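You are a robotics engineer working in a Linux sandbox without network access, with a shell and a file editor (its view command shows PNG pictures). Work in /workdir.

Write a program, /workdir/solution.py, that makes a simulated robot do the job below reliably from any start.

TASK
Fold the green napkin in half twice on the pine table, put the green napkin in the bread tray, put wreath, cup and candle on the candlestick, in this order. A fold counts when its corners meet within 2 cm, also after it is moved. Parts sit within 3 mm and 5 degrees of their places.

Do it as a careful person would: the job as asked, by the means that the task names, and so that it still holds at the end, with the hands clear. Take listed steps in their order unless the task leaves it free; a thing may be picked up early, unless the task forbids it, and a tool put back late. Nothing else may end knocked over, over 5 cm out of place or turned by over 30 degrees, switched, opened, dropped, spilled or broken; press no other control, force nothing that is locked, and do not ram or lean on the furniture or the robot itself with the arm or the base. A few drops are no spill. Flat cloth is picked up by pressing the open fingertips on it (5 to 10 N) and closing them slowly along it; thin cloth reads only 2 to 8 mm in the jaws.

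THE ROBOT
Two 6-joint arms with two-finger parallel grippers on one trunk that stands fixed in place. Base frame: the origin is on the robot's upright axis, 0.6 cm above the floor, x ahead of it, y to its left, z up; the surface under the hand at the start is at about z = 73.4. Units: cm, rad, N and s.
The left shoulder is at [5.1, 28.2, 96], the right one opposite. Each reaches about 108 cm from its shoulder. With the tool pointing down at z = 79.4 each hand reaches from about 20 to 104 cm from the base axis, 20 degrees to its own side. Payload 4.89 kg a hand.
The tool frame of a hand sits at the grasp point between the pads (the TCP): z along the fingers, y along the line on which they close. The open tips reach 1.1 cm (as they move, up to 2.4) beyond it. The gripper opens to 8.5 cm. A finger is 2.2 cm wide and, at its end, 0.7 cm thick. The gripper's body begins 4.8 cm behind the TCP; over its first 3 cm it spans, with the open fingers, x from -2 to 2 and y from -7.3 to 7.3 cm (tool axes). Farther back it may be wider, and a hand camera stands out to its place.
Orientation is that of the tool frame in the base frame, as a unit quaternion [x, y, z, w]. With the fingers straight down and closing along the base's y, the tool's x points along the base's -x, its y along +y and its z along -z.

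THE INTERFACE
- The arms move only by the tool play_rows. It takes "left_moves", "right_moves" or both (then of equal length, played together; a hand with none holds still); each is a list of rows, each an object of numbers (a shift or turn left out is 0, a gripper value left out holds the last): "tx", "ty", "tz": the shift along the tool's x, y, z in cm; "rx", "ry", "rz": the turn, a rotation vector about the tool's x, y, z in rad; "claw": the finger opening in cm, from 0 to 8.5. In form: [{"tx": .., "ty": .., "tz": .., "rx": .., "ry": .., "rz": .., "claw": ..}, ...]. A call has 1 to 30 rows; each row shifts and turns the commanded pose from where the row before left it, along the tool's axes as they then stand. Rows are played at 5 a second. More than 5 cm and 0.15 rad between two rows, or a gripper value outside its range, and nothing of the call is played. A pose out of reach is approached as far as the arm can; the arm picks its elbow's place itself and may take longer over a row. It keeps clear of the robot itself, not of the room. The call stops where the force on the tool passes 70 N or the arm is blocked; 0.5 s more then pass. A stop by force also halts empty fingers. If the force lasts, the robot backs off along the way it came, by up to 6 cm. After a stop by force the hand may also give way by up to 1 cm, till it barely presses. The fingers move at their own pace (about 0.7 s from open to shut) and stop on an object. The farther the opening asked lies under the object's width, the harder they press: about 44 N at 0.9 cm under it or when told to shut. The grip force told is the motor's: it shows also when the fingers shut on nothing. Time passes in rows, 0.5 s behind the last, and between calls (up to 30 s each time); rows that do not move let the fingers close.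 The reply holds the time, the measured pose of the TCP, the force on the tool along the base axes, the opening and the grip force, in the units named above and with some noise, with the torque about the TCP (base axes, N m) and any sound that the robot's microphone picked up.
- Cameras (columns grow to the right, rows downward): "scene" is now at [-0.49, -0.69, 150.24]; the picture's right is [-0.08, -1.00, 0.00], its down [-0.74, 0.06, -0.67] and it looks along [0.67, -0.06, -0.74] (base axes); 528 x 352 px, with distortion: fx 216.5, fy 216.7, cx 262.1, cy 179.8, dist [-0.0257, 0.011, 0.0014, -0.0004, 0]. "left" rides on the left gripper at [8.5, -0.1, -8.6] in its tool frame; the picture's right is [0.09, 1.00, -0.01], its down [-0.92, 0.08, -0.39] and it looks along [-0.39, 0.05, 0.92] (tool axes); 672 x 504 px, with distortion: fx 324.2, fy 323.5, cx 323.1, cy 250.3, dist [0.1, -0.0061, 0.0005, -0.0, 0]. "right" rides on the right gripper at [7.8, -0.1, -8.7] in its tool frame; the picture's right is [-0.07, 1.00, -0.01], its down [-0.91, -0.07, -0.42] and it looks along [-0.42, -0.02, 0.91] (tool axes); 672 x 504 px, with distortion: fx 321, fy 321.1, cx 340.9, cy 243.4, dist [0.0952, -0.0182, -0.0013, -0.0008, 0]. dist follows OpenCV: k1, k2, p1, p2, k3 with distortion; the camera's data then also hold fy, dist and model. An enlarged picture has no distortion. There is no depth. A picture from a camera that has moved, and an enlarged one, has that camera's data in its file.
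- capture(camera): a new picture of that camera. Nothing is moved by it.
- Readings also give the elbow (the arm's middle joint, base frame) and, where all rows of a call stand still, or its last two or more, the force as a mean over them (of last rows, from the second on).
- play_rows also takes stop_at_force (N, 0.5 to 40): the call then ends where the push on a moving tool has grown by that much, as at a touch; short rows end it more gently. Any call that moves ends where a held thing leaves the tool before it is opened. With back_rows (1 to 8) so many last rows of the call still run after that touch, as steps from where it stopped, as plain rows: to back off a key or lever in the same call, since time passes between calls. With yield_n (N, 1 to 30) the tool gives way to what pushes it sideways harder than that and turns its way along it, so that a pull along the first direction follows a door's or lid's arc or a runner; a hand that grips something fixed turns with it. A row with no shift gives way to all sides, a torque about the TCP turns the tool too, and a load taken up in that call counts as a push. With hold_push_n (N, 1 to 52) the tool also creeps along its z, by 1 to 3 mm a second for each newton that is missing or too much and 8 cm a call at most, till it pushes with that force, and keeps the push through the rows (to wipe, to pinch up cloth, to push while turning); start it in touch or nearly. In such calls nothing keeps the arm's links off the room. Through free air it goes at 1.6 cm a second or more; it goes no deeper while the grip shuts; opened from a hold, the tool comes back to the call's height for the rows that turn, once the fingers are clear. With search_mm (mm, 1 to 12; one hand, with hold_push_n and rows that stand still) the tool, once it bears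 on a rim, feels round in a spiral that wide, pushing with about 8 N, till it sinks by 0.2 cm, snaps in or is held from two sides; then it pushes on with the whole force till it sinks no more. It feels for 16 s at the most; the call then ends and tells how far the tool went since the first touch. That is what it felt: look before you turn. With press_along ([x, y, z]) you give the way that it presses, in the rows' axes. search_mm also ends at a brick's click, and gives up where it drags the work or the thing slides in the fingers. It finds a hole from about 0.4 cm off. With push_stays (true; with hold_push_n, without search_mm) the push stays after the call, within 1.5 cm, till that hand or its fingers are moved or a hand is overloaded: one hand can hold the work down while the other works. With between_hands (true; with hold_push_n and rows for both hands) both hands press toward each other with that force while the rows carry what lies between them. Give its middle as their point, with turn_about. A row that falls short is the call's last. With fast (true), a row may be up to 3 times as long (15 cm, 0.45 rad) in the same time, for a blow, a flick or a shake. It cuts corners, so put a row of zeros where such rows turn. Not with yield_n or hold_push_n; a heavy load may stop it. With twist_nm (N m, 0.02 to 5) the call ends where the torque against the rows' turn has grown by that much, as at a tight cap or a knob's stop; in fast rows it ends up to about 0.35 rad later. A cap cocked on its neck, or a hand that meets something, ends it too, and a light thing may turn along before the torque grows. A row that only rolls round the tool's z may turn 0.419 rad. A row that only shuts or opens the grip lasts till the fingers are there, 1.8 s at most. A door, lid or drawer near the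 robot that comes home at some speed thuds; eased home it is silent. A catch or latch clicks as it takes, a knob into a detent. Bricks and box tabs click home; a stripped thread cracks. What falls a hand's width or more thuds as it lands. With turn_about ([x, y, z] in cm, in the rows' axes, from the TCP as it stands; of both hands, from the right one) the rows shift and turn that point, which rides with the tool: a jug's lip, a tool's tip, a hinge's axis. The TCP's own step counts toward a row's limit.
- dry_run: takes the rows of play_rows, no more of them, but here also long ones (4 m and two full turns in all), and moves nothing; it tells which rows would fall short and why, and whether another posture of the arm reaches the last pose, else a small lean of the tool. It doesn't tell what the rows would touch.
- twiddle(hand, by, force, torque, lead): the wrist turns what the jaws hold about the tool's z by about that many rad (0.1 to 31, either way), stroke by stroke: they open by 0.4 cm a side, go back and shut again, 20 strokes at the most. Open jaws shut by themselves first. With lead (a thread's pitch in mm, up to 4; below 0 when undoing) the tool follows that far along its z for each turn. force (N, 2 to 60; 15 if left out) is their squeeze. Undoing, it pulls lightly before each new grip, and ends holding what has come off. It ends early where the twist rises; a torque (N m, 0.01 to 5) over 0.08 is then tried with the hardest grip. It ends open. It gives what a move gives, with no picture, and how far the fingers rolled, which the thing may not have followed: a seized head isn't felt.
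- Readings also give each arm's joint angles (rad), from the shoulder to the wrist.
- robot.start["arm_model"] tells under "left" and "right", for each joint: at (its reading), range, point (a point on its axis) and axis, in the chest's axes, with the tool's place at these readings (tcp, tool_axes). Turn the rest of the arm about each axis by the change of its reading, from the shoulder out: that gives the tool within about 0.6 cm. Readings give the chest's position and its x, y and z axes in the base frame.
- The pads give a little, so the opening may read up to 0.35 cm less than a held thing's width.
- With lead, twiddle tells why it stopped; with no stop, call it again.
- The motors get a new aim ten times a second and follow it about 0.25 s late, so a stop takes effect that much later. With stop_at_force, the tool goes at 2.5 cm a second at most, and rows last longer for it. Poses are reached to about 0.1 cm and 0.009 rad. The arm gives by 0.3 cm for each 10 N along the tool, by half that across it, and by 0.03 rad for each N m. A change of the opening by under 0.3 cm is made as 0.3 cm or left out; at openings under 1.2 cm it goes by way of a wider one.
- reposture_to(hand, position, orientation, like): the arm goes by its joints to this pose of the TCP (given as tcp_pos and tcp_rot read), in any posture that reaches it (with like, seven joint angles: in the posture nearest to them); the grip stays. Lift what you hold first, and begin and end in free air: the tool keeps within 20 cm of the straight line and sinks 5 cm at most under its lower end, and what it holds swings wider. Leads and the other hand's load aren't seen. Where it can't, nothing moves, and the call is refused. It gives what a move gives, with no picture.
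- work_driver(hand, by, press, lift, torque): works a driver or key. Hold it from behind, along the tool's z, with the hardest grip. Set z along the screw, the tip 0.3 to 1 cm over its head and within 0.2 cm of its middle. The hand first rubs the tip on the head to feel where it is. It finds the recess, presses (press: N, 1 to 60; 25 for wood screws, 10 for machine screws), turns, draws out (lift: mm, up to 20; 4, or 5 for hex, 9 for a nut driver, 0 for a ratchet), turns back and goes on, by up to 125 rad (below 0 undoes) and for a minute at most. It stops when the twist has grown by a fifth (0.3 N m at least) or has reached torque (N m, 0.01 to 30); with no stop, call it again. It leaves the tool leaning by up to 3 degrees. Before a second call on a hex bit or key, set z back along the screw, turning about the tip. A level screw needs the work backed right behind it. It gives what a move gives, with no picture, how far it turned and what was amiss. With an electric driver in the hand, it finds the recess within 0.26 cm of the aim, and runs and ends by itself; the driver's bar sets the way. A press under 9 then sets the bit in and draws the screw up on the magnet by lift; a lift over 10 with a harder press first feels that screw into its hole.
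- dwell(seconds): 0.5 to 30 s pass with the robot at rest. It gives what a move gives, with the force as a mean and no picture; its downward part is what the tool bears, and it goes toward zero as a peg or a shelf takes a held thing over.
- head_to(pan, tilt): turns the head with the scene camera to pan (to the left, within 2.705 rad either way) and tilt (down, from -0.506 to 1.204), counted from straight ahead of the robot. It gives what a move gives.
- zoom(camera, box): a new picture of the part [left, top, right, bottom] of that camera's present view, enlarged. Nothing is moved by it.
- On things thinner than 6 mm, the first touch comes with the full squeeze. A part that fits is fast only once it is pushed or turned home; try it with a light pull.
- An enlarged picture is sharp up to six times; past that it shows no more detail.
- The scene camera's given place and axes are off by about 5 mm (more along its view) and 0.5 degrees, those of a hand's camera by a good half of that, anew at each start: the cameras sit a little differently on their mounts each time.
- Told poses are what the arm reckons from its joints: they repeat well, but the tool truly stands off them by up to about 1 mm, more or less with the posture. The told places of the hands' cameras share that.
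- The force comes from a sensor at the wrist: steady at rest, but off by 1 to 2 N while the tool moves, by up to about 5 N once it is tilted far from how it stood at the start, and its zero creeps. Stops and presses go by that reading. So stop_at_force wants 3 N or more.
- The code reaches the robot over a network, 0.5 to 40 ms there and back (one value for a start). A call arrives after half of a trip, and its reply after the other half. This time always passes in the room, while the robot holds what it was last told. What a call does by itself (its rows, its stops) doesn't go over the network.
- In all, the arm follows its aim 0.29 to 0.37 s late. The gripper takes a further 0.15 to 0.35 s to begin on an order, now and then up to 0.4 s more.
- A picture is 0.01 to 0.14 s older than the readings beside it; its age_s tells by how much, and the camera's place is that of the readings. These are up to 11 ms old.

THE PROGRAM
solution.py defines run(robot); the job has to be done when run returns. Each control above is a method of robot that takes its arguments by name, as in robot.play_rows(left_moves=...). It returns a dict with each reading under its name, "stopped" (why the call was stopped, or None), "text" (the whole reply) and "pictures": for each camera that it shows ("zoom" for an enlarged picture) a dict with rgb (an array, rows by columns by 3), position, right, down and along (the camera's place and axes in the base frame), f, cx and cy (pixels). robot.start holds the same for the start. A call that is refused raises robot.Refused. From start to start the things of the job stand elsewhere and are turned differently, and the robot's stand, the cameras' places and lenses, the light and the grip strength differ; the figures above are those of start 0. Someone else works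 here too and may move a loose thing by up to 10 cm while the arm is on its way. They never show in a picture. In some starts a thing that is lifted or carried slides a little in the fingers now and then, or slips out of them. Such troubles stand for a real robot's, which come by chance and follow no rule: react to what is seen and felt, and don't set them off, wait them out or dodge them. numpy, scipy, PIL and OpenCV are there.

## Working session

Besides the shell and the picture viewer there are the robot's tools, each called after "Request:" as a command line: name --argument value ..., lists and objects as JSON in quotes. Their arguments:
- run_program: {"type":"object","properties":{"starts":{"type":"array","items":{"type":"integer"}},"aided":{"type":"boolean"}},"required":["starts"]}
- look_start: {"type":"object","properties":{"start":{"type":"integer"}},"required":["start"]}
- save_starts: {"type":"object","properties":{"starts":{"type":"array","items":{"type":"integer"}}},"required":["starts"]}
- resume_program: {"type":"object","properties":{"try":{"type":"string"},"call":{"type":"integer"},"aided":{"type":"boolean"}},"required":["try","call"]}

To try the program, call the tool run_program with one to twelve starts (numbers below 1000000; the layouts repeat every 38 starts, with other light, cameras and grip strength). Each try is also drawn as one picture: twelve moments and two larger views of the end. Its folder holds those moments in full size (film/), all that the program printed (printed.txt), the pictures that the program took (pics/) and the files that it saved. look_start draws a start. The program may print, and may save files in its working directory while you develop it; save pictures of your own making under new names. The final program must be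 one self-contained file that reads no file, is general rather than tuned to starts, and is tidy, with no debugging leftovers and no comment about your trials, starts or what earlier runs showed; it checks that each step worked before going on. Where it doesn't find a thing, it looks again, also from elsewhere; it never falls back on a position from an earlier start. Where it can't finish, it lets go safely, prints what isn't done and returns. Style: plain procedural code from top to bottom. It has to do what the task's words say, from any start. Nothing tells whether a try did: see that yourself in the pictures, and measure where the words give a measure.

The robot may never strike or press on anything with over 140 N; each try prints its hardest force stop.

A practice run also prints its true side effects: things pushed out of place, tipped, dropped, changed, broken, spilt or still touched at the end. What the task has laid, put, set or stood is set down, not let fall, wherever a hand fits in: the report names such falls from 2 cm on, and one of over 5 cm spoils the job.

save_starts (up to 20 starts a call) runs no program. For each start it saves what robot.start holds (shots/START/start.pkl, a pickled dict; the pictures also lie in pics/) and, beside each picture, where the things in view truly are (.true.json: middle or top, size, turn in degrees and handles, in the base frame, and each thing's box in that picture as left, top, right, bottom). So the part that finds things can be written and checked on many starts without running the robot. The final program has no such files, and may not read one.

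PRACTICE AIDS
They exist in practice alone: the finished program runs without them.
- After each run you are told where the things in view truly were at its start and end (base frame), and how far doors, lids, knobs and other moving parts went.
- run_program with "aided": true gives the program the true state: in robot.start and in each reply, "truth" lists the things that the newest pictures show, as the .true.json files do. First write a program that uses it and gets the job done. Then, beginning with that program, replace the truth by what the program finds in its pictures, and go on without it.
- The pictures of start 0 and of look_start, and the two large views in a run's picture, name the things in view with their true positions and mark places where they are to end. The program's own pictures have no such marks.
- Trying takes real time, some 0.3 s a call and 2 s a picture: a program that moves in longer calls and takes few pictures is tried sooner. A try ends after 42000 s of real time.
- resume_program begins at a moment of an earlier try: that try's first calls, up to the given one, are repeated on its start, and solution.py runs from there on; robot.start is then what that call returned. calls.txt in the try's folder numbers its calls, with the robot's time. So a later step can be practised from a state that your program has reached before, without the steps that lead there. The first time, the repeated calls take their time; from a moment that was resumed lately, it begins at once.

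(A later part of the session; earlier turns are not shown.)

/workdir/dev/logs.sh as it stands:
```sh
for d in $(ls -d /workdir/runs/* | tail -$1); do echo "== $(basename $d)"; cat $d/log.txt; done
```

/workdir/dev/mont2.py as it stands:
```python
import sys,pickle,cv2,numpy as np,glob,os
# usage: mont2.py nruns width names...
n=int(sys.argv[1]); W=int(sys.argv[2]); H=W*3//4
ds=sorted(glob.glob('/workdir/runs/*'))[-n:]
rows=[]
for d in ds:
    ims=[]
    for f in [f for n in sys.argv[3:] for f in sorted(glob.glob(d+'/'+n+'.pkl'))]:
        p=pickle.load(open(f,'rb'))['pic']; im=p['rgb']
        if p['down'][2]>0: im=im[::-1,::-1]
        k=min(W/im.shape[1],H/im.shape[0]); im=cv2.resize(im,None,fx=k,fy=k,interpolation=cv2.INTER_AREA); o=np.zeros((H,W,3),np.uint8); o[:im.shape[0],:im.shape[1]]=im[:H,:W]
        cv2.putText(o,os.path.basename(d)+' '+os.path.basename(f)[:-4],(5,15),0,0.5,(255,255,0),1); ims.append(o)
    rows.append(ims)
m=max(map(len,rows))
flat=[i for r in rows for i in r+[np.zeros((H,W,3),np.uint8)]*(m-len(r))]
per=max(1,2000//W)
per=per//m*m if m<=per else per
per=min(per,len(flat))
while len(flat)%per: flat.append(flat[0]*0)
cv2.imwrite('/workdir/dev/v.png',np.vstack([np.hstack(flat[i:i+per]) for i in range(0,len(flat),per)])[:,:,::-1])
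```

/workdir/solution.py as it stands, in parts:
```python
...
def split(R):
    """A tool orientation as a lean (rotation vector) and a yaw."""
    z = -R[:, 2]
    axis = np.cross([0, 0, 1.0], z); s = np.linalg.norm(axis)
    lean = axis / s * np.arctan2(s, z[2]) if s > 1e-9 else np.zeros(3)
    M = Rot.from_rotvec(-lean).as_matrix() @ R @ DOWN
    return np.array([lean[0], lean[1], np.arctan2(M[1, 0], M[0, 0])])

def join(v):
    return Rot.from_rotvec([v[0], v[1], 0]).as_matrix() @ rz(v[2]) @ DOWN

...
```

View /workdir/dev/v.png

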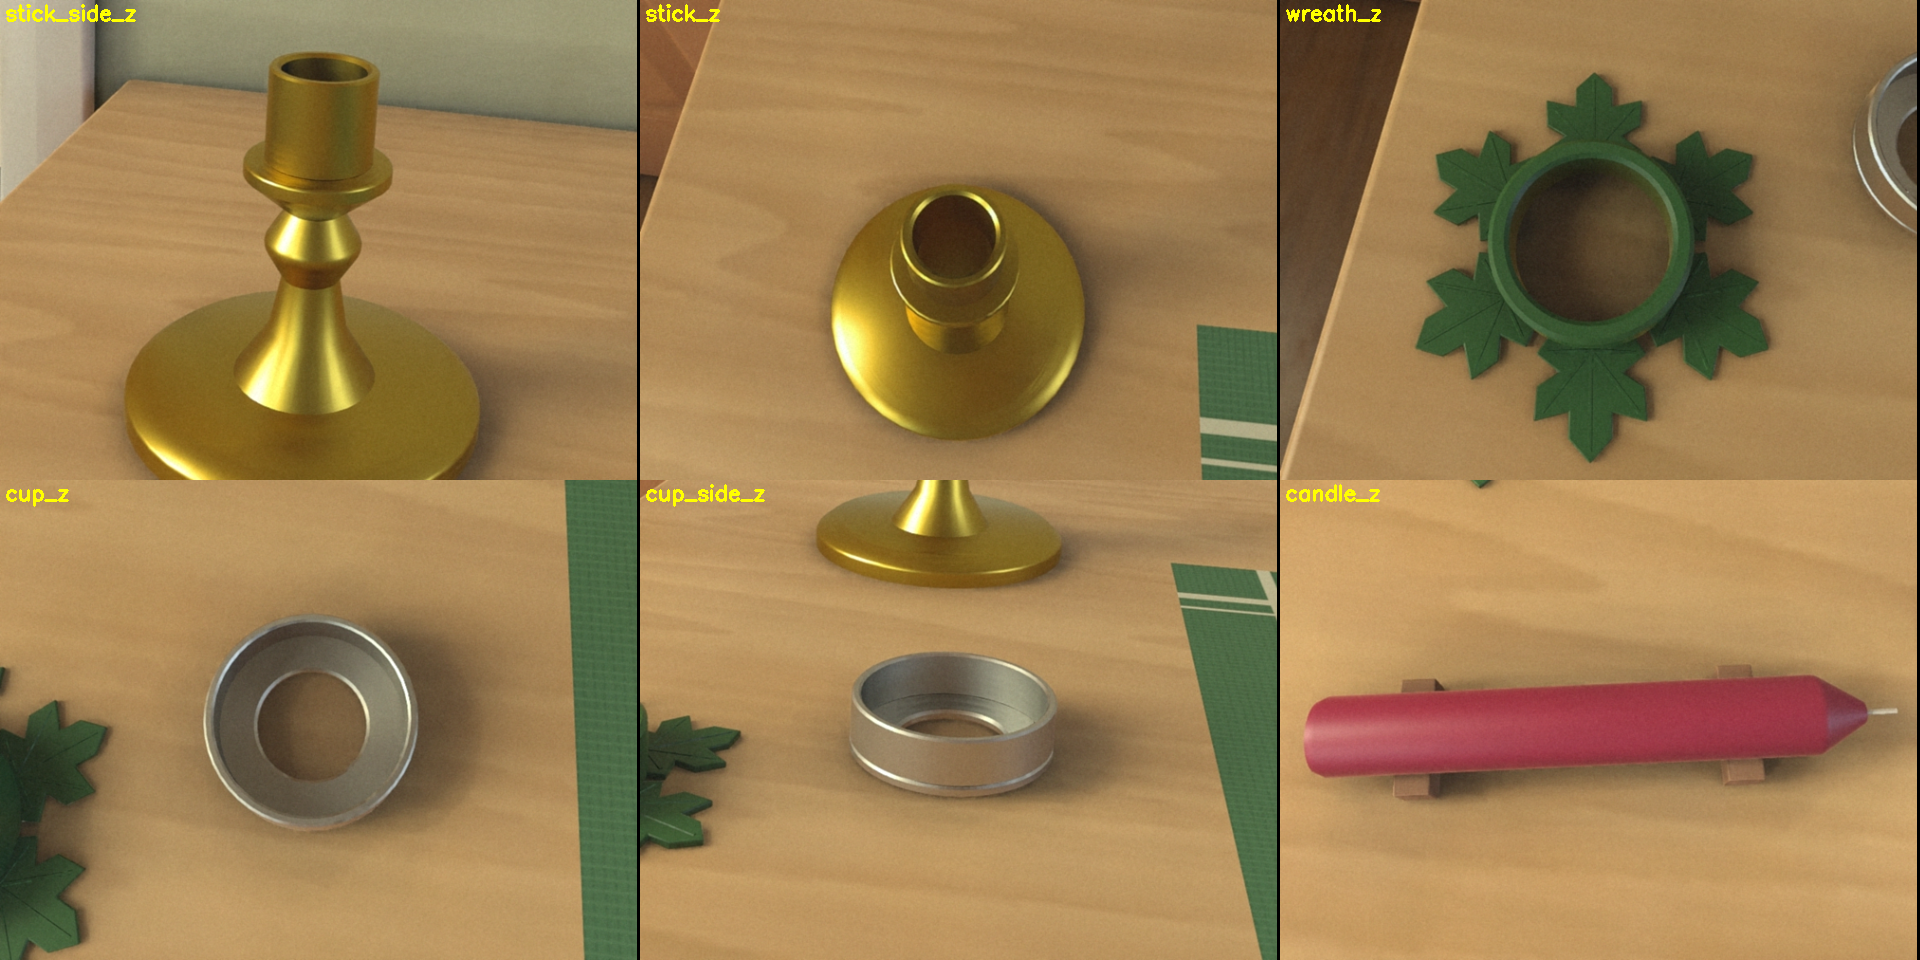

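```bash
mkdir -p /workdir/dev/src; cd /workdir/dev/src; python3 -c "
import pickle;s=pickle.load(open('/workdir/shots/0/start.pkl','rb'));p=s['pictures']['left'];print({k:v for k,v in p.items() if k!='rgb'}); print({k:v for k,v in pickle.load(open('/workdir/runs/003_start0/cup_z.pkl','rb'))['pic'].items() if k!='rgb'})"
cat > 10_motion.py <<'EOF'
# ---------------------------------------------------------------- geometry

def turn_x(angle):
    return Rotation.from_rotvec([angle, 0, 0]).as_matrix()


def turn_y(angle):
    return Rotation.from_rotvec([0, angle, 0]).as_matrix()


def turn_z(angle):
    return Rotation.from_rotvec([0, 0, angle]).as_matrix()


def along(angle):
    """The level unit vector with this heading."""
    return np.stack([np.cos(angle), np.sin(angle), 0 * angle], axis=-1)


def heading_of(vector):
    return float(np.arctan2(vector[1], vector[0]))


def wrap(angle, period=2 * np.pi):
    return (angle + period / 2) % period - period / 2


def at_height(point, z):
    return np.array([point[0], point[1], z], float)


def lean_and_yaw(axes):
    """Tool axes as a lean from straight down (two numbers) and a yaw."""
    pivot = np.cross(UP, -axes[:, 2])
    sine = np.linalg.norm(pivot)
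    lean = pivot / max(sine, 1e-9) * np.arctan2(sine, -axes[2, 2])
    level = Rotation.from_rotvec(-lean).as_matrix() @ axes @ DOWN
    return np.array([lean[0], lean[1], heading_of(level[:, 0])])


def between(start, end, share):
    """A pose on the way between two others. The yaw never passes the wrist's stop."""
    a, b = lean_and_yaw(start[1]), lean_and_yaw(end[1])
    lean_x, lean_y, yaw = a + share * (b - a)
    axes = Rotation.from_rotvec([lean_x, lean_y, 0]).as_matrix() @ turn_z(yaw) @ DOWN
    return start[0] + share * (end[0] - start[0]), axes


def tip_reach(opening):
    return float(np.interp(opening, [0, 2, 4, 6, 8.5], [2.46, 2.47, 2.31, 1.95, 1.15]))


def tips_at(point, axes, opening=0.0):
    """The tool pose that has the middle between the fingertips at this point."""
    return np.asarray(point, float) - axes[:, 2] * tip_reach(opening), axes


# ---------------------------------------------------------------- moving

def pose(job, hand):
    """The tool's place and axes in the table frame."""
    axes = Rotation.from_quat(job.now[hand + "_tcp_rot"]).as_matrix()
    return (job.now[hand + "_tcp_pos"] - job.origin) @ job.axes, job.axes.T @ axes


def gap(job, hand):
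    return job.now[hand + "_finger_gap"]


def rows_through(start, poses, claws):
    rows = []
    for goal, claw in zip(poses, claws):
        shift = (goal[0] - start[0]) @ start[1]
        turn = Rotation.from_matrix(start[1].T @ goal[1]).as_rotvec()
        row = dict(zip(("tx", "ty", "tz", "rx", "ry", "rz"), map(float, [*shift, *turn])))
        if claw is not None:
            row["claw"] = float(claw)
        rows.append(row)
        start = goal
    return rows


def play(job, rows, **options):
    """Plays rows for one or both hands. Returns why they ended early, or None."""
    for first in range(0, len(next(iter(rows.values()))), 30):
        moves = {hand + "_moves": some[first:first + 30] for hand, some in rows.items()}
        job.now = job.robot.play_rows(**moves, **options)
        if job.now["stopped"]:
            return job.now["stopped"]
        if "out of reach" in job.now["text"]:
            return "out of reach"
    return None


def follow(job, paths, claws=None, **options):
    """Takes each hand through its list of poses, one row for each."""
    rows = {}
    for hand, poses in paths.items():
        openings = claws if isinstance(claws, list) else [claws] * len(poses)
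        rows[hand] = rows_through(pose(job, hand), poses, openings)
    return play(job, rows, **options)


def move(job, goals, step=4.5, claw=None, **options):
    """Takes each hand straight to its goal pose."""
    count = 1
    for hand, goal in goals.items():
        way = [between(pose(job, hand), goal, k / 8) for k in range(9)]
        turn = 8 * max(Rotation.from_matrix(a[1].T @ b[1]).magnitude() for a, b in zip(way, way[1:]))
        length = np.linalg.norm(way[-1][0] - way[0][0])
        count = max(count, int(np.ceil(length / step)), int(np.ceil(turn / 0.14)))
    paths = {hand: [between(pose(job, hand), goal, (k + 1) / count) for k in range(count)]
             for hand, goal in goals.items()}
    return follow(job, paths, claw, **options)


def shift(job, hands, by, **options):
    return move(job, {hand: (pose(job, hand)[0] + by, pose(job, hand)[1]) for hand in hands}, **options)


def in_reach(job, paths):
    """Whether the hands could go through these poses from where they are."""
    moves = {}
    for hand, poses in paths.items():
        way = [pose(job, hand)]
        for goal in poses:
            way += [between(way[-1], goal, share) for share in (1 / 3, 2 / 3, 1)]
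        moves[hand + "_moves"] = rows_through(way[0], way[1:], [None] * len(way))
    return "fall short" not in job.robot.dry_run(**moves)["text"]


def park(job, hands=HANDS):
    """Raises the hands out of the scene camera's view of the table."""
    low = [hand for hand in hands if pose(job, hand)[0][2] < CLEAR - 4]
    if low:
        move(job, {hand: (at_height(pose(job, hand)[0], CLEAR), pose(job, hand)[1]) for hand in low})
    goals = {}
    for hand in hands:
        place = (np.array([52.0, 27.0 * SIDE[hand], 0]) - job.origin) @ job.axes
        yaw = np.clip(lean_and_yaw(pose(job, hand)[1])[2], -2.2, 2.2)
        goals[hand] = at_height(place, 45), turn_z(yaw) @ DOWN
    move(job, goals)


EOF
cat > 20_pictures.py <<'EOF'
# ---------------------------------------------------------------- pictures

def camera_pose(job, picture):
    """A picture's viewpoint and axes (right, down, along) in the table frame, with the mount's error taken out."""
    axes = np.column_stack([picture["right"], picture["down"], picture["along"]])
    error, mount = job.mount_error[picture["camera"]], picture["mount"]
    place = picture["position"] + mount @ error[:3]
    axes = Rotation.from_rotvec(mount @ error[3:]).as_matrix() @ axes
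    return (place - job.origin) @ job.axes, job.axes.T @ axes


def project(job, picture, points):
    """Pixel columns and rows of points in the table frame; far outside for points out of view."""
    place, axes = camera_pose(job, picture)
    seen = (points - place) @ axes
    depth = np.maximum(seen[..., 2], 1e-3)
    x, y = np.clip(seen[..., 0] / depth, -1.7, 1.7), np.clip(seen[..., 1] / depth, -1.7, 1.7)
    k1, k2, p1, p2, k3 = picture.get("dist", np.zeros(5))
    r2 = x * x + y * y
    gain = 1 + r2 * (k1 + r2 * (k2 + r2 * k3))
    x, y = x * gain + 2 * p1 * x * y + p2 * (r2 + 2 * x * x), y * gain + 2 * p2 * x * y + p1 * (r2 + 2 * y * y)
    return picture["cx"] + picture["f"] * x, picture["cy"] + picture.get("fy", picture["f"]) * y


def colours(job, picture, points):
    """The colours at a two-dimensional array of points; NaN outside the picture."""
    u, v = project(job, picture, points)
    return cv2.remap(picture["rgb"].astype(np.float32), u.astype(np.float32), v.astype(np.float32),
                     cv2.INTER_LINEAR, borderMode=cv2.BORDER_CONSTANT, borderValue=(np.nan,) * 3)


def look(job, camera, points=None):
    """A new picture, enlarged on the given points if there are any."""
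    whole = job.robot.capture(camera=camera)["pictures"][camera]
    extra = {"camera": camera, "mount": np.column_stack([whole["right"], whole["down"], whole["along"]])}
    whole = {**whole, **extra}
    if points is None:
        return whole
    u, v = project(job, whole, points)
    height, width = whole["rgb"].shape[:2]
    box = np.clip([u.min(), v.min(), u.max() + 1, v.max() + 1], 0, [width, height] * 2).astype(int)
    if min(box[2:] - box[:2]) < 16:
        return whole
    return {**job.robot.zoom(camera=camera, box=box.tolist())["pictures"]["zoom"], **extra}


def circle(centre, radius, count=24):
    return centre + radius * along(np.arange(count) * 2 * np.pi / count)


EOF
cat > 00_head.py <<'EOF'
"""Folds the napkin twice, lays it in the tray, and puts wreath, cup and candle on the candlestick.

Lengths are in cm and angles in rad. Places are given in the table frame: its origin lies on the
near edge of the table top, x points across the table away from the robot, y to the left, z up.
"""
from types import SimpleNamespace

import cv2
import numpy as np
from scipy import ndimage
from scipy.optimize import least_squares, minimize
from scipy.spatial.transform import Rotation

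HANDS = ("left", "right")
SIDE = {"left": 1, "right": -1}
UP = np.array([0.0, 0.0, 1.0])
DOWN = np.diag([-1.0, 1.0, -1.0])   # tool axes with the fingers straight down
CLEAR = 16.0                        # height at which a hand passes over everything on the table


EOF
cat > dbg.py <<'EOF'

# ---- development aids
import pickle
def print(*a):
    with open('log.txt', 'a') as f: f.write(' '.join(str(np.round(x, 2).tolist()) if isinstance(x, (np.ndarray, float, np.floating)) else str(x) for x in a) + '\n')
TRUTH = {}
def truth(job, name, fresh=True):
    if fresh:
        for t in job.robot.capture(camera='scene').get('truth', []): TRUTH[t['name'] + ('_top' if 'top' in t else '')] = t
    return TRUTH.get(name)
def tc(job, name, fresh=True):
    return (np.array(truth(job, name, fresh)['centre']) - job.origin) @ job.axes
def keep(job, name, pic):
    pickle.dump({'pic': pic, 'truth': dict(TRUTH), 'origin': job.origin, 'axes': job.axes, 'mount_error': job.mount_error, 'now': {k: v for k, v in job.now.items() if k.startswith(('left_', 'right_', 'time'))}}, open(name + '.pkl', 'wb'))
    return pic
_play = play
def play(job, rows, **options):
    why = _play(job, rows, **options)
    if why and 'as was asked' not in why: print('  t', job.now['time'], 'ENDED', why[:80], [l[:200] for l in job.now['text'].split('\n') if 'out of reach' in l])
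    return why
EOF
cat > ../p1.py <<'EOF'

def slant(heading, lean=0.67):
    return turn_z(heading) @ turn_y(-lean) @ turn_z(np.pi) @ DOWN

def run(robot):
    job = SimpleNamespace(robot=robot, now=robot.start, origin=np.array([0, 0, 73.4]), axes=np.eye(3), mount_error={c: np.zeros(6) for c in ('scene',) + HANDS})
    park(job); job.now = robot.head_to(pan=0, tilt=0.85)
    tb = truth(job, 'pine table_top'); job.axes = turn_z(np.radians(tb['yaw'] + 180)); O = np.array(tb['top']) - 35 * job.axes[:, 0]; job.origin = O - job.axes[:, 1] * (O @ job.axes[:, 1])
    area = np.array([[x, y, 0] for x in (-8, 66) for y in (-68, 62)], float)
    keep(job, 's0', look(job, 'scene', area))
    c = tc(job, 'green napkin'); keep(job, 's1', look(job, 'scene', circle(c, 31)))
    for i, (x, y, z, yaw, lx, ly) in enumerate([(-6, 18, 24, 0.5, 0, 0), (2, 19, 15, -0.8, 0.5, 0), (-8, 20, 15, -2.5, 0, -0.6), (-14, 14, 7, -1.57, 0, 0)]):
        move(job, {h: tips_at(c + [x, y * SIDE[h], z], turn_y(ly) @ turn_x(-lx * SIDE[h]) @ turn_z(yaw * SIDE[h]) @ DOWN) for h in HANDS})
        truth(job, '')
        for h in HANDS: keep(job, 'c%d%s' % (i, h[0]), look(job, h))
    for h in HANDS:
        move(job, {h: tips_at(c + [-14, 14 * SIDE[h], 1], pose(job, h)[1], 5)}, claw=5, step=2)
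        shift(job, [h], -2 * UP, step=0.2, stop_at_force=4); print('touch', pose(job, h)[0][2] - tip_reach(5))
    park(job); h = 'left'
    stick = tc(job, 'brass candlestick'); size = TRUTH['brass candlestick']['size'][0]; top = at_height(stick, size)
    keep(job, 's2', look(job, 'scene', area))
    for hs in (0.6, -0.6, 0.35, -0.35, 1.0):
        if in_reach(job, {h: [tips_at(at_height(stick, z), slant(hs)) for z in (15, 1.5)]}): break
    Rs = slant(hs)
    move(job, {h: tips_at(top + 4 * UP, Rs)}, claw=8.5)
    top = at_height(tc(job, 'brass candlestick'), size); keep(job, 'd0', look(job, h, circle(top, 5)))
    for name, tag, width, z, seat in [('leaf wreath', 'w', 5.3, 1.15, 1.0), ('drip cup', 'u', 5.5, 0.95, 7.4)]:
        width *= size / 9.8
        p = at_height(tc(job, name), 0)
        for hp in np.sign(hs) * np.array([0.6, 1.0, 1.4, 1.9]):
            if in_reach(job, {h: [tips_at(at_height(p, z), slant(hp)) for z in (15, 1)]}): break
        R = slant(hp)
        move(job, {h: tips_at(p + 13 * UP, R)}, claw=8.5); move(job, {h: tips_at(p + 5 * UP, R)})
        p = at_height(tc(job, name), 0); keep(job, tag + '0', look(job, h, circle(p, 7)))
        move(job, {h: tips_at(p + z * UP + 0.7 * along(hp), R, width)}, claw=7, step=1)
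        follow(job, {h: [pose(job, h)] * 3}, width - 0.6)
        print(tag, 'head', hs, hp, 'gap', gap(job, h), job.now['left_grasp_force'], job.now['left_wrist_force'], 'size', size)
        shift(job, [h], (size + 2.5) * UP, step=3)
        top = at_height(tc(job, 'brass candlestick'), size)
        move(job, {h: tips_at(top + (z + 2) * UP + 0.7 * along(hs), Rs, width)})
        print('  over', tc(job, name) - top, TRUTH[name]['tilt'], 'gap', gap(job, h)); keep(job, tag + '1', look(job, h, circle(top + 3 * UP, 3.5)))
        move(job, {h: tips_at(top + (z + 0.3) * UP + 0.7 * along(hs), Rs, width)})
        shift(job, [h], -(size + 0.3 - seat + 0.8) * UP, step=0.35, stop_at_force=4)
        low = pose(job, h)[0][2] + Rs[2, 2] * tip_reach(width) - z; print('  stop at', low, low / size)
        if low > seat + 0.8:
            play(job, {h: [{}] * 3}, hold_push_n=8, search_mm=5, press_along=(-UP @ Rs).tolist())
            print('  search', [l[:260] for l in job.now['text'].split('\n') if 'touch' in l or 'spiral' in l or 'search' in l], pose(job, h)[0][2] + Rs[2, 2] * tip_reach(width) - z)
        follow(job, {h: [pose(job, h)] * 3}, 7.5)
        shift(job, [h], 1.5 * UP, step=1); shift(job, [h], (size + 5 - pose(job, h)[0][2]) * UP)
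        print('  end', tc(job, name) - at_height(tc(job, 'brass candlestick', False), 0), TRUTH[name]['tilt'], 'stick moved', tc(job, 'brass candlestick', False)[:2] - top[:2])
        keep(job, tag + '2', look(job, h, circle(top, 5)))
    name = 'red candle'; p = tc(job, name); hp = np.radians(TRUTH[name]['yaw']) - heading_of(job.axes[:, 0])
    for lean in (0.67, 0.45, 0.2, 0):
        if in_reach(job, {h: [tips_at(at_height(p, z), slant(hp, lean)) for z in (15, 1)]}): break
    R = slant(hp, lean)
    move(job, {h: tips_at(at_height(p, 14), R)}, claw=8.5); move(job, {h: tips_at(at_height(p, 7), R)})
    p = tc(job, name); keep(job, 'k0', look(job, h, circle(p, 10)))
    move(job, {h: tips_at(at_height(p, 0.7 + 1.1 * np.sin(lean)) + 0.8 * lean / 0.67 * along(hp), R, 2)}, claw=3.8, step=1)
    follow(job, {h: [pose(job, h)] * 3}, 0)
    print('k head', hp, 'lean', lean, 'gap', gap(job, h), job.now['left_grasp_force'], job.now['left_wrist_force'])
    q, R = pose(job, h); L = TRUTH[name]['size'][2]; foot = (p + L / 2 * along(hp) - q) @ R
    shift(job, [h], 12 * UP, step=3)
    Rk = turn_z(-0.5) @ turn_y(lean - np.pi / 2) @ DOWN
    view = heading_of(top - (np.array([6, -42, 0]) - job.origin) @ job.axes) + 0.25
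    move(job, {h: (top + 3 * UP - 8 * along(-0.5) - Rk @ foot, Rk), 'right': tips_at(top + 7 * UP - 17 * along(view), turn_z(view) @ turn_y(-0.9) @ DOWN)})
    move(job, {'right': pose(job, 'right')}, claw=8.5)
    move(job, {h: (top + 1.5 * UP - Rk @ foot, Rk)})
    print('  over', tc(job, name) - top - L / 2 * UP, TRUTH[name]['tilt'], 'gap', gap(job, h))
    for cam in ('left', 'right', 'scene'): keep(job, 'k1' + cam, look(job, cam, np.vstack([circle(top - 3 * UP, 3), circle(top + (9 if cam == 'left' else 17) * UP, 3)])))
    shift(job, [h], -1.2 * UP); shift(job, [h], -3.5 * UP, step=0.25, stop_at_force=4)
    depth = lambda: size - (pose(job, h)[0] + Rk @ foot)[2]
    print('  stop at', depth())
    play(job, {h: [{}] * 3}, hold_push_n=15, press_along=(-UP @ Rk).tolist(), **({'search_mm': 5} if depth() < 0.8 else {}))
    print('  push', [l[:260] for l in job.now['text'].split('\n') if 'touch' in l or 'spiral' in l or 'search' in l], depth(), job.now['left_wrist_force'])
    follow(job, {h: [pose(job, h)] * 3}, 6)
    shift(job, [h], -9 * along(-0.5) + 3 * UP, step=2)
    print('  end', tc(job, name) - at_height(tc(job, 'brass candlestick', False), size + L / 2), TRUTH[name]['tilt'], 't', job.now['time'])
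    keep(job, 'k2', look(job, 'right', np.vstack([circle(top - size * UP, 6), circle(top + 14 * UP, 3)])))
EOF
cat 00_head.py 10_motion.py 20_pictures.py dbg.py ../p1.py > /workdir/solution.py
```

```text
{'position': array([ 41.34,  25.94, 115.31]), 'right': array([-0.0915,  0.9957,  0.0149]), 'down': array([0.9154, 0.0781, 0.3948]), 'along': array([ 0.392 ,  0.0498, -0.9186]), 'f': 324.2, 'cx': 323.1, 'cy': 250.3, 'fy': 323.5, 'dist': array([ 0.1   , -0.0061,  0.0005, -0.    ,  0.    ]), 'model': 'radial', 'age_s': 0.03}
{'position': array([70.53, 21.4 , 92.65]), 'right': array([-0.0918,  0.9957,  0.0149]), 'down': array([0.9153, 0.0784, 0.395 ]), 'along': array([ 0.3921,  0.05  , -0.9186]), 'f': 737.3, 'cx': 334.0, 'cy': 403.8, 'age_s': 0.025}
```

Request:
run_program --starts '[23,30,1,5]' --aided true

```text
start 23: the program ran to its end; ended at 93 s after 112 calls; force stops 0; side effects: candle wreath was dropped, not set down; picture: runs/019_start23/film.png
truly, at the start (base frame, cm): green napkin middle [69.9, -6.3, 73.8], its own corners [[51.0, 14.7, 73.8], [48.9, -25.2, 73.8], [88.9, -27.3, 73.8], [91.0, 12.6, 73.8]], 100% lying open; pine table top [77.2, -57.7, 73.8], turned 177.0 degrees; bread tray top [65.9, -44.0, 74.4], turned -87.0 degrees; brass candlestick middle [97.0, 19.3, 78.7], turned 85.0 degrees; leaf wreath middle [77.5, 27.7, 74.6], turned -101.0 degrees; drip cup middle [80.8, 17.1, 74.6], turned 71.0 degrees; red candle middle [64.6, 23.0, 75.2], turned -160.0 degrees; candle rest middle [64.4, 23.3, 74.3], turned -69.0 degrees
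truly, at the end (base frame, cm): green napkin middle [69.9, -6.3, 73.8], its own corners [[51.0, 14.7, 73.8], [48.9, -25.2, 73.8], [88.9, -27.3, 73.8], [91.0, 12.6, 73.8]], 100% lying open; brass candlestick middle [97.0, 19.3, 78.7], turned 85.0 degrees; leaf wreath middle [77.5, 28.0, 74.6], turned -107.0 degrees; drip cup middle [80.8, 17.2, 74.6], turned 68.0 degrees; red candle middle [64.3, 22.9, 75.2], turned -159.0 degrees; candle rest middle [64.2, 23.3, 74.3], turned -69.0 degrees; door lever middle [120.7, 51.7, 101.9], turned to -0.0 degrees (shut 0.0, open 40.0)
truly, parts that move: door lever turns from 0 (shut) to 40 (open) degrees: -0 at the start, -0 to -0 on the way, -0 at the end

start 30: the program ran to its end; ended at 95 s after 112 calls; force stops 0; side effects: none; picture: runs/019_start30/film.png
truly, at the start (base frame, cm): green napkin middle [50.6, 8.1, 73.9], its own corners [[29.1, 26.5, 73.9], [32.3, -13.4, 73.9], [72.1, -10.2, 73.9], [69.0, 29.6, 73.9]], 100% lying open; pine table top [68.4, -43.0, 73.9], turned -176.0 degrees; bread tray top [58.3, -30.7, 74.5], turned -87.0 degrees; brass candlestick middle [77.5, 34.4, 78.7], turned 13.0 degrees; leaf wreath middle [45.8, 35.9, 74.7], turned 101.0 degrees; drip cup middle [60.9, 37.2, 74.7], turned -60.0 degrees; red candle middle [32.0, 34.7, 75.3], turned 91.0 degrees; bread tray middle [58.3, -30.7, 75.2], turned -87.0 degrees; candle rest middle [32.0, 35.1, 74.4], turned -89.0 degrees
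truly, at the end (base frame, cm): green napkin middle [50.6, 8.1, 73.9], its own corners [[29.1, 26.5, 73.9], [32.3, -13.4, 73.9], [72.1, -10.2, 73.9], [69.0, 29.6, 73.9]], 100% lying open; brass candlestick middle [77.5, 34.4, 78.7], turned 13.0 degrees; leaf wreath middle [77.5, 34.5, 75.6], turned 101.0 degrees; drip cup middle [77.6, 34.5, 81.8], turned -62.0 degrees; red candle middle [77.5, 34.5, 88.2], turned -24.0 degrees; candle rest middle [32.0, 35.1, 74.4], turned -89.0 degrees; door lever middle [97.3, 71.2, 102.0], turned to -0.0 degrees (shut 0.0, open 40.0)
truly, parts that move: door lever turns from 0 (shut) to 40 (open) degrees: -0 at the start, -0 to -0 on the way, -0 at the end

start 1: the program ran to its end; ended at 101 s after 114 calls; force stops 0; side effects: none; picture: runs/019_start1/film.png
truly, at the start (base frame, cm): green napkin middle [61.0, -8.6, 73.7], its own corners [[42.1, 12.4, 73.7], [39.9, -27.5, 73.7], [79.9, -29.7, 73.7], [82.1, 10.3, 73.7]], 100% lying open; pine table top [70.7, -57.9, 73.7], turned -179.0 degrees; bread tray top [61.2, -45.1, 74.3], turned -93.0 degrees; brass candlestick middle [86.4, 24.8, 78.4], turned 29.0 degrees; leaf wreath middle [55.1, 27.6, 74.5], turned 87.0 degrees; drip cup middle [59.6, 18.5, 74.5], turned -94.0 degrees; red candle middle [43.2, 25.6, 75.0], turned -42.0 degrees; bread tray middle [61.2, -45.1, 74.9], turned -93.0 degrees; candle rest middle [42.6, 25.4, 74.2], turned -63.0 degrees
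truly, at the end (base frame, cm): green napkin middle [61.0, -8.6, 73.7], its own corners [[42.1, 12.4, 73.7], [40.0, -27.5, 73.7], [79.9, -29.7, 73.7], [82.1, 10.3, 73.7]], 100% lying open; brass candlestick middle [86.4, 24.8, 78.4], turned 29.0 degrees; leaf wreath middle [86.5, 24.9, 75.4], turned 83.0 degrees; drip cup middle [86.4, 24.8, 81.5], turned -94.0 degrees; red candle middle [42.8, 24.9, 75.0], turned -17.0 degrees; candle rest middle [42.6, 25.4, 74.2], turned -63.0 degrees; door lever middle [106.2, 54.4, 101.8], turned to -0.0 degrees (shut 0.0, open 40.0)
truly, parts that move: door lever turns from 0 (shut) to 40 (open) degrees: -0 at the start, -0 to -0 on the way, -0 at the end

start 5: the program ran to its end; ended at 97 s after 112 calls; force stops 0; side effects: none; picture: runs/019_start5/film.png
truly, at the start (base frame, cm): green napkin middle [53.4, 5.3, 74.1], its own corners [[33.2, 25.1, 74.1], [33.5, -14.9, 74.1], [73.5, -14.6, 74.1], [73.2, 25.4, 74.1]], 100% lying open; pine table top [69.6, -44.9, 74.0], turned -177.0 degrees; bread tray top [63.2, -34.2, 74.7], turned -88.0 degrees; brass candlestick middle [73.4, 36.5, 78.9], turned 168.0 degrees; leaf wreath middle [48.5, 41.3, 74.8], turned 44.0 degrees; drip cup middle [62.8, 29.7, 74.8], turned -91.0 degrees; red candle middle [39.3, 36.7, 75.3], turned -172.0 degrees; candle rest middle [38.7, 35.7, 74.6], turned -53.0 degrees
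truly, at the end (base frame, cm): green napkin middle [53.4, 5.3, 74.1], its own corners [[33.2, 25.1, 74.1], [33.5, -14.9, 74.1], [73.5, -14.6, 74.1], [73.2, 25.4, 74.1]], 100% lying open; brass candlestick middle [73.4, 36.5, 78.9], turned 168.0 degrees; leaf wreath middle [73.4, 36.4, 75.8], turned 45.0 degrees; drip cup middle [73.5, 36.5, 81.9], turned -90.0 degrees; red candle middle [38.1, 35.2, 75.4], turned 170.0 degrees; candle rest middle [38.6, 35.4, 74.6], turned -53.0 degrees
truly, parts that move: door lever turns from 0 (shut) to 40 (open) degrees: -0 at the start, -0 to -0 on the way, -0 at the end
```

```bash
cd /workdir/dev; sh logs.sh 4
```

```text
== 019_start1
touch 0.1
touch 0.03
w head 0.6 0.6 gap 5.04 15.9 [0.9, -0.3, 1.7] size 9.4
  over [-0.0, -0.1, 2.7] 1 gap 4.97
  stop at 1.0 0.11
  end [0.1, 0.1, 1.7] 0 stick moved [0.0, 0.0]
u head 0.6 0.6 gap 5.23 15.5 [1.5, 0.2, 2.3] size 9.4
  over [-0.1, 0.0, 2.8] 0 gap 5.23
  stop at 6.94 0.74
  end [0.0, 0.0, 7.8] 0 stick moved [0.0, 0.0]
k head -0.73 lean 0.45 gap 0.67 16.4 [5.5, 13.6, 43.0]
  t 83.9 ENDED stopped in row 3 (left hand): the held thing left the tool; the commanded pose i []
  over [-43.59, 0.86, -15.1] 90 gap 0.0
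  stop at 3.16
  push [] 4.93 [3.1, 2.0, -0.4]
  end [-43.59, 0.86, -15.1] 90 t 101.0
== 019_start23
touch 0.07
touch 0.06
w head 0.6 0.6 gap 5.17 17.2 [-2.1, 2.2, -2.3] size 9.8
  t 35.4 ENDED stopped in row 5 (left hand): the held thing left the tool; the commanded pose i []
  over [-19.93, 7.67, -9.0] 0 gap 4.77
  stop at 0.52 0.05
  end [-19.93, 7.67, 0.8] 0 stick moved [0.0, 0.0]
u head 0.6 0.6 gap 5.44 17.3 [-1.8, 1.7, -1.6] size 9.8
  t 56.4 ENDED stopped in row 5 (left hand): the held thing left the tool; the commanded pose i []
  over [-16.07, -2.94, -9.0] 0 gap 4.87
  stop at 6.54 0.67
  end [-16.07, -2.94, 0.8] 0 stick moved [0.0, 0.0]
  t 76.2 ENDED stopped in row 1 (left hand): the held thing left the tool; the commanded pose i []
k head -2.74 lean 0.67 gap 0.0 24.4 [-0.1, -2.1, 3.0]
  over [-32.84, 1.88, -15.65] 90 gap 0.0
  stop at 3.23
  push [] 5.03 [2.6, 0.2, -1.6]
  end [-32.84, 1.88, -15.65] 90 t 92.9
== 019_start30
touch 0.13
touch 0.08
w head 0.6 0.6 gap 5.2 19.8 [-2.2, -0.5, 0.7] size 9.7
  over [0.0, 0.0, 2.8] 0 gap 5.2
  stop at 0.91 0.09
  end [0.01, 0.1, 1.7] 0 stick moved [0.0, 0.0]
u head 0.6 0.6 gap 5.32 19.8 [-2.0, -0.5, 1.4] size 9.7
  over [0.11, 0.09, 2.8] 0 gap 5.32
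  stop at 7.23 0.75
  end [0.11, 0.09, 7.9] 0 stick moved [0.0, 0.0]
k head 1.52 lean 0.67 gap 2.08 33.0 [-2.0, -1.7, -0.5]
  over [-0.08, 0.31, 1.55] 0 gap 2.08
  stop at 2.1
  push [] 2.56 [-2.8, -0.4, 12.1]
  end [0.01, 0.1, -2.55] 1 t 94.7
== 019_start5
touch 0.12
touch 0.09
w head 0.6 0.6 gap 5.17 35.4 [-0.3, -2.5, 1.0] size 9.6
  over [-0.01, -0.1, 2.9] 0 gap 5.17
  stop at 0.98 0.1
  end [-0.01, -0.1, 1.8] 0 stick moved [0.0, 0.0]
u head 0.6 0.6 gap 5.36 34.0 [-0.4, -1.8, 0.7] size 9.6
  over [0.1, -0.01, 2.8] 1 gap 5.36
  stop at 7.15 0.74
  end [0.1, -0.01, 7.9] 0 stick moved [0.0, 0.0]
  t 78.1 ENDED stopped in row 6 (left hand): the held thing left the tool; the commanded pose i []
k head -3.07 lean 0.67 gap 0.0 32.5 [0.0, -0.1, 0.2]
  over [-35.32, 0.55, -15.35] 90 gap 0.0
  stop at 3.19
  push [] 4.57 [-1.4, -1.0, 1.1]
  end [-35.32, 0.55, -15.35] 90 t 97.4
```

```bash
cd /workdir/dev; sed -i "s/if p\['down'\]\[2\]>0: im=im\[::-1,::-1\]/pass/" mont2.py; python3 mont2.py 4 330 'd0' 'w1' 'u1' 'k0' 'k1left' 'k1right'
```

```text
(no output)
```

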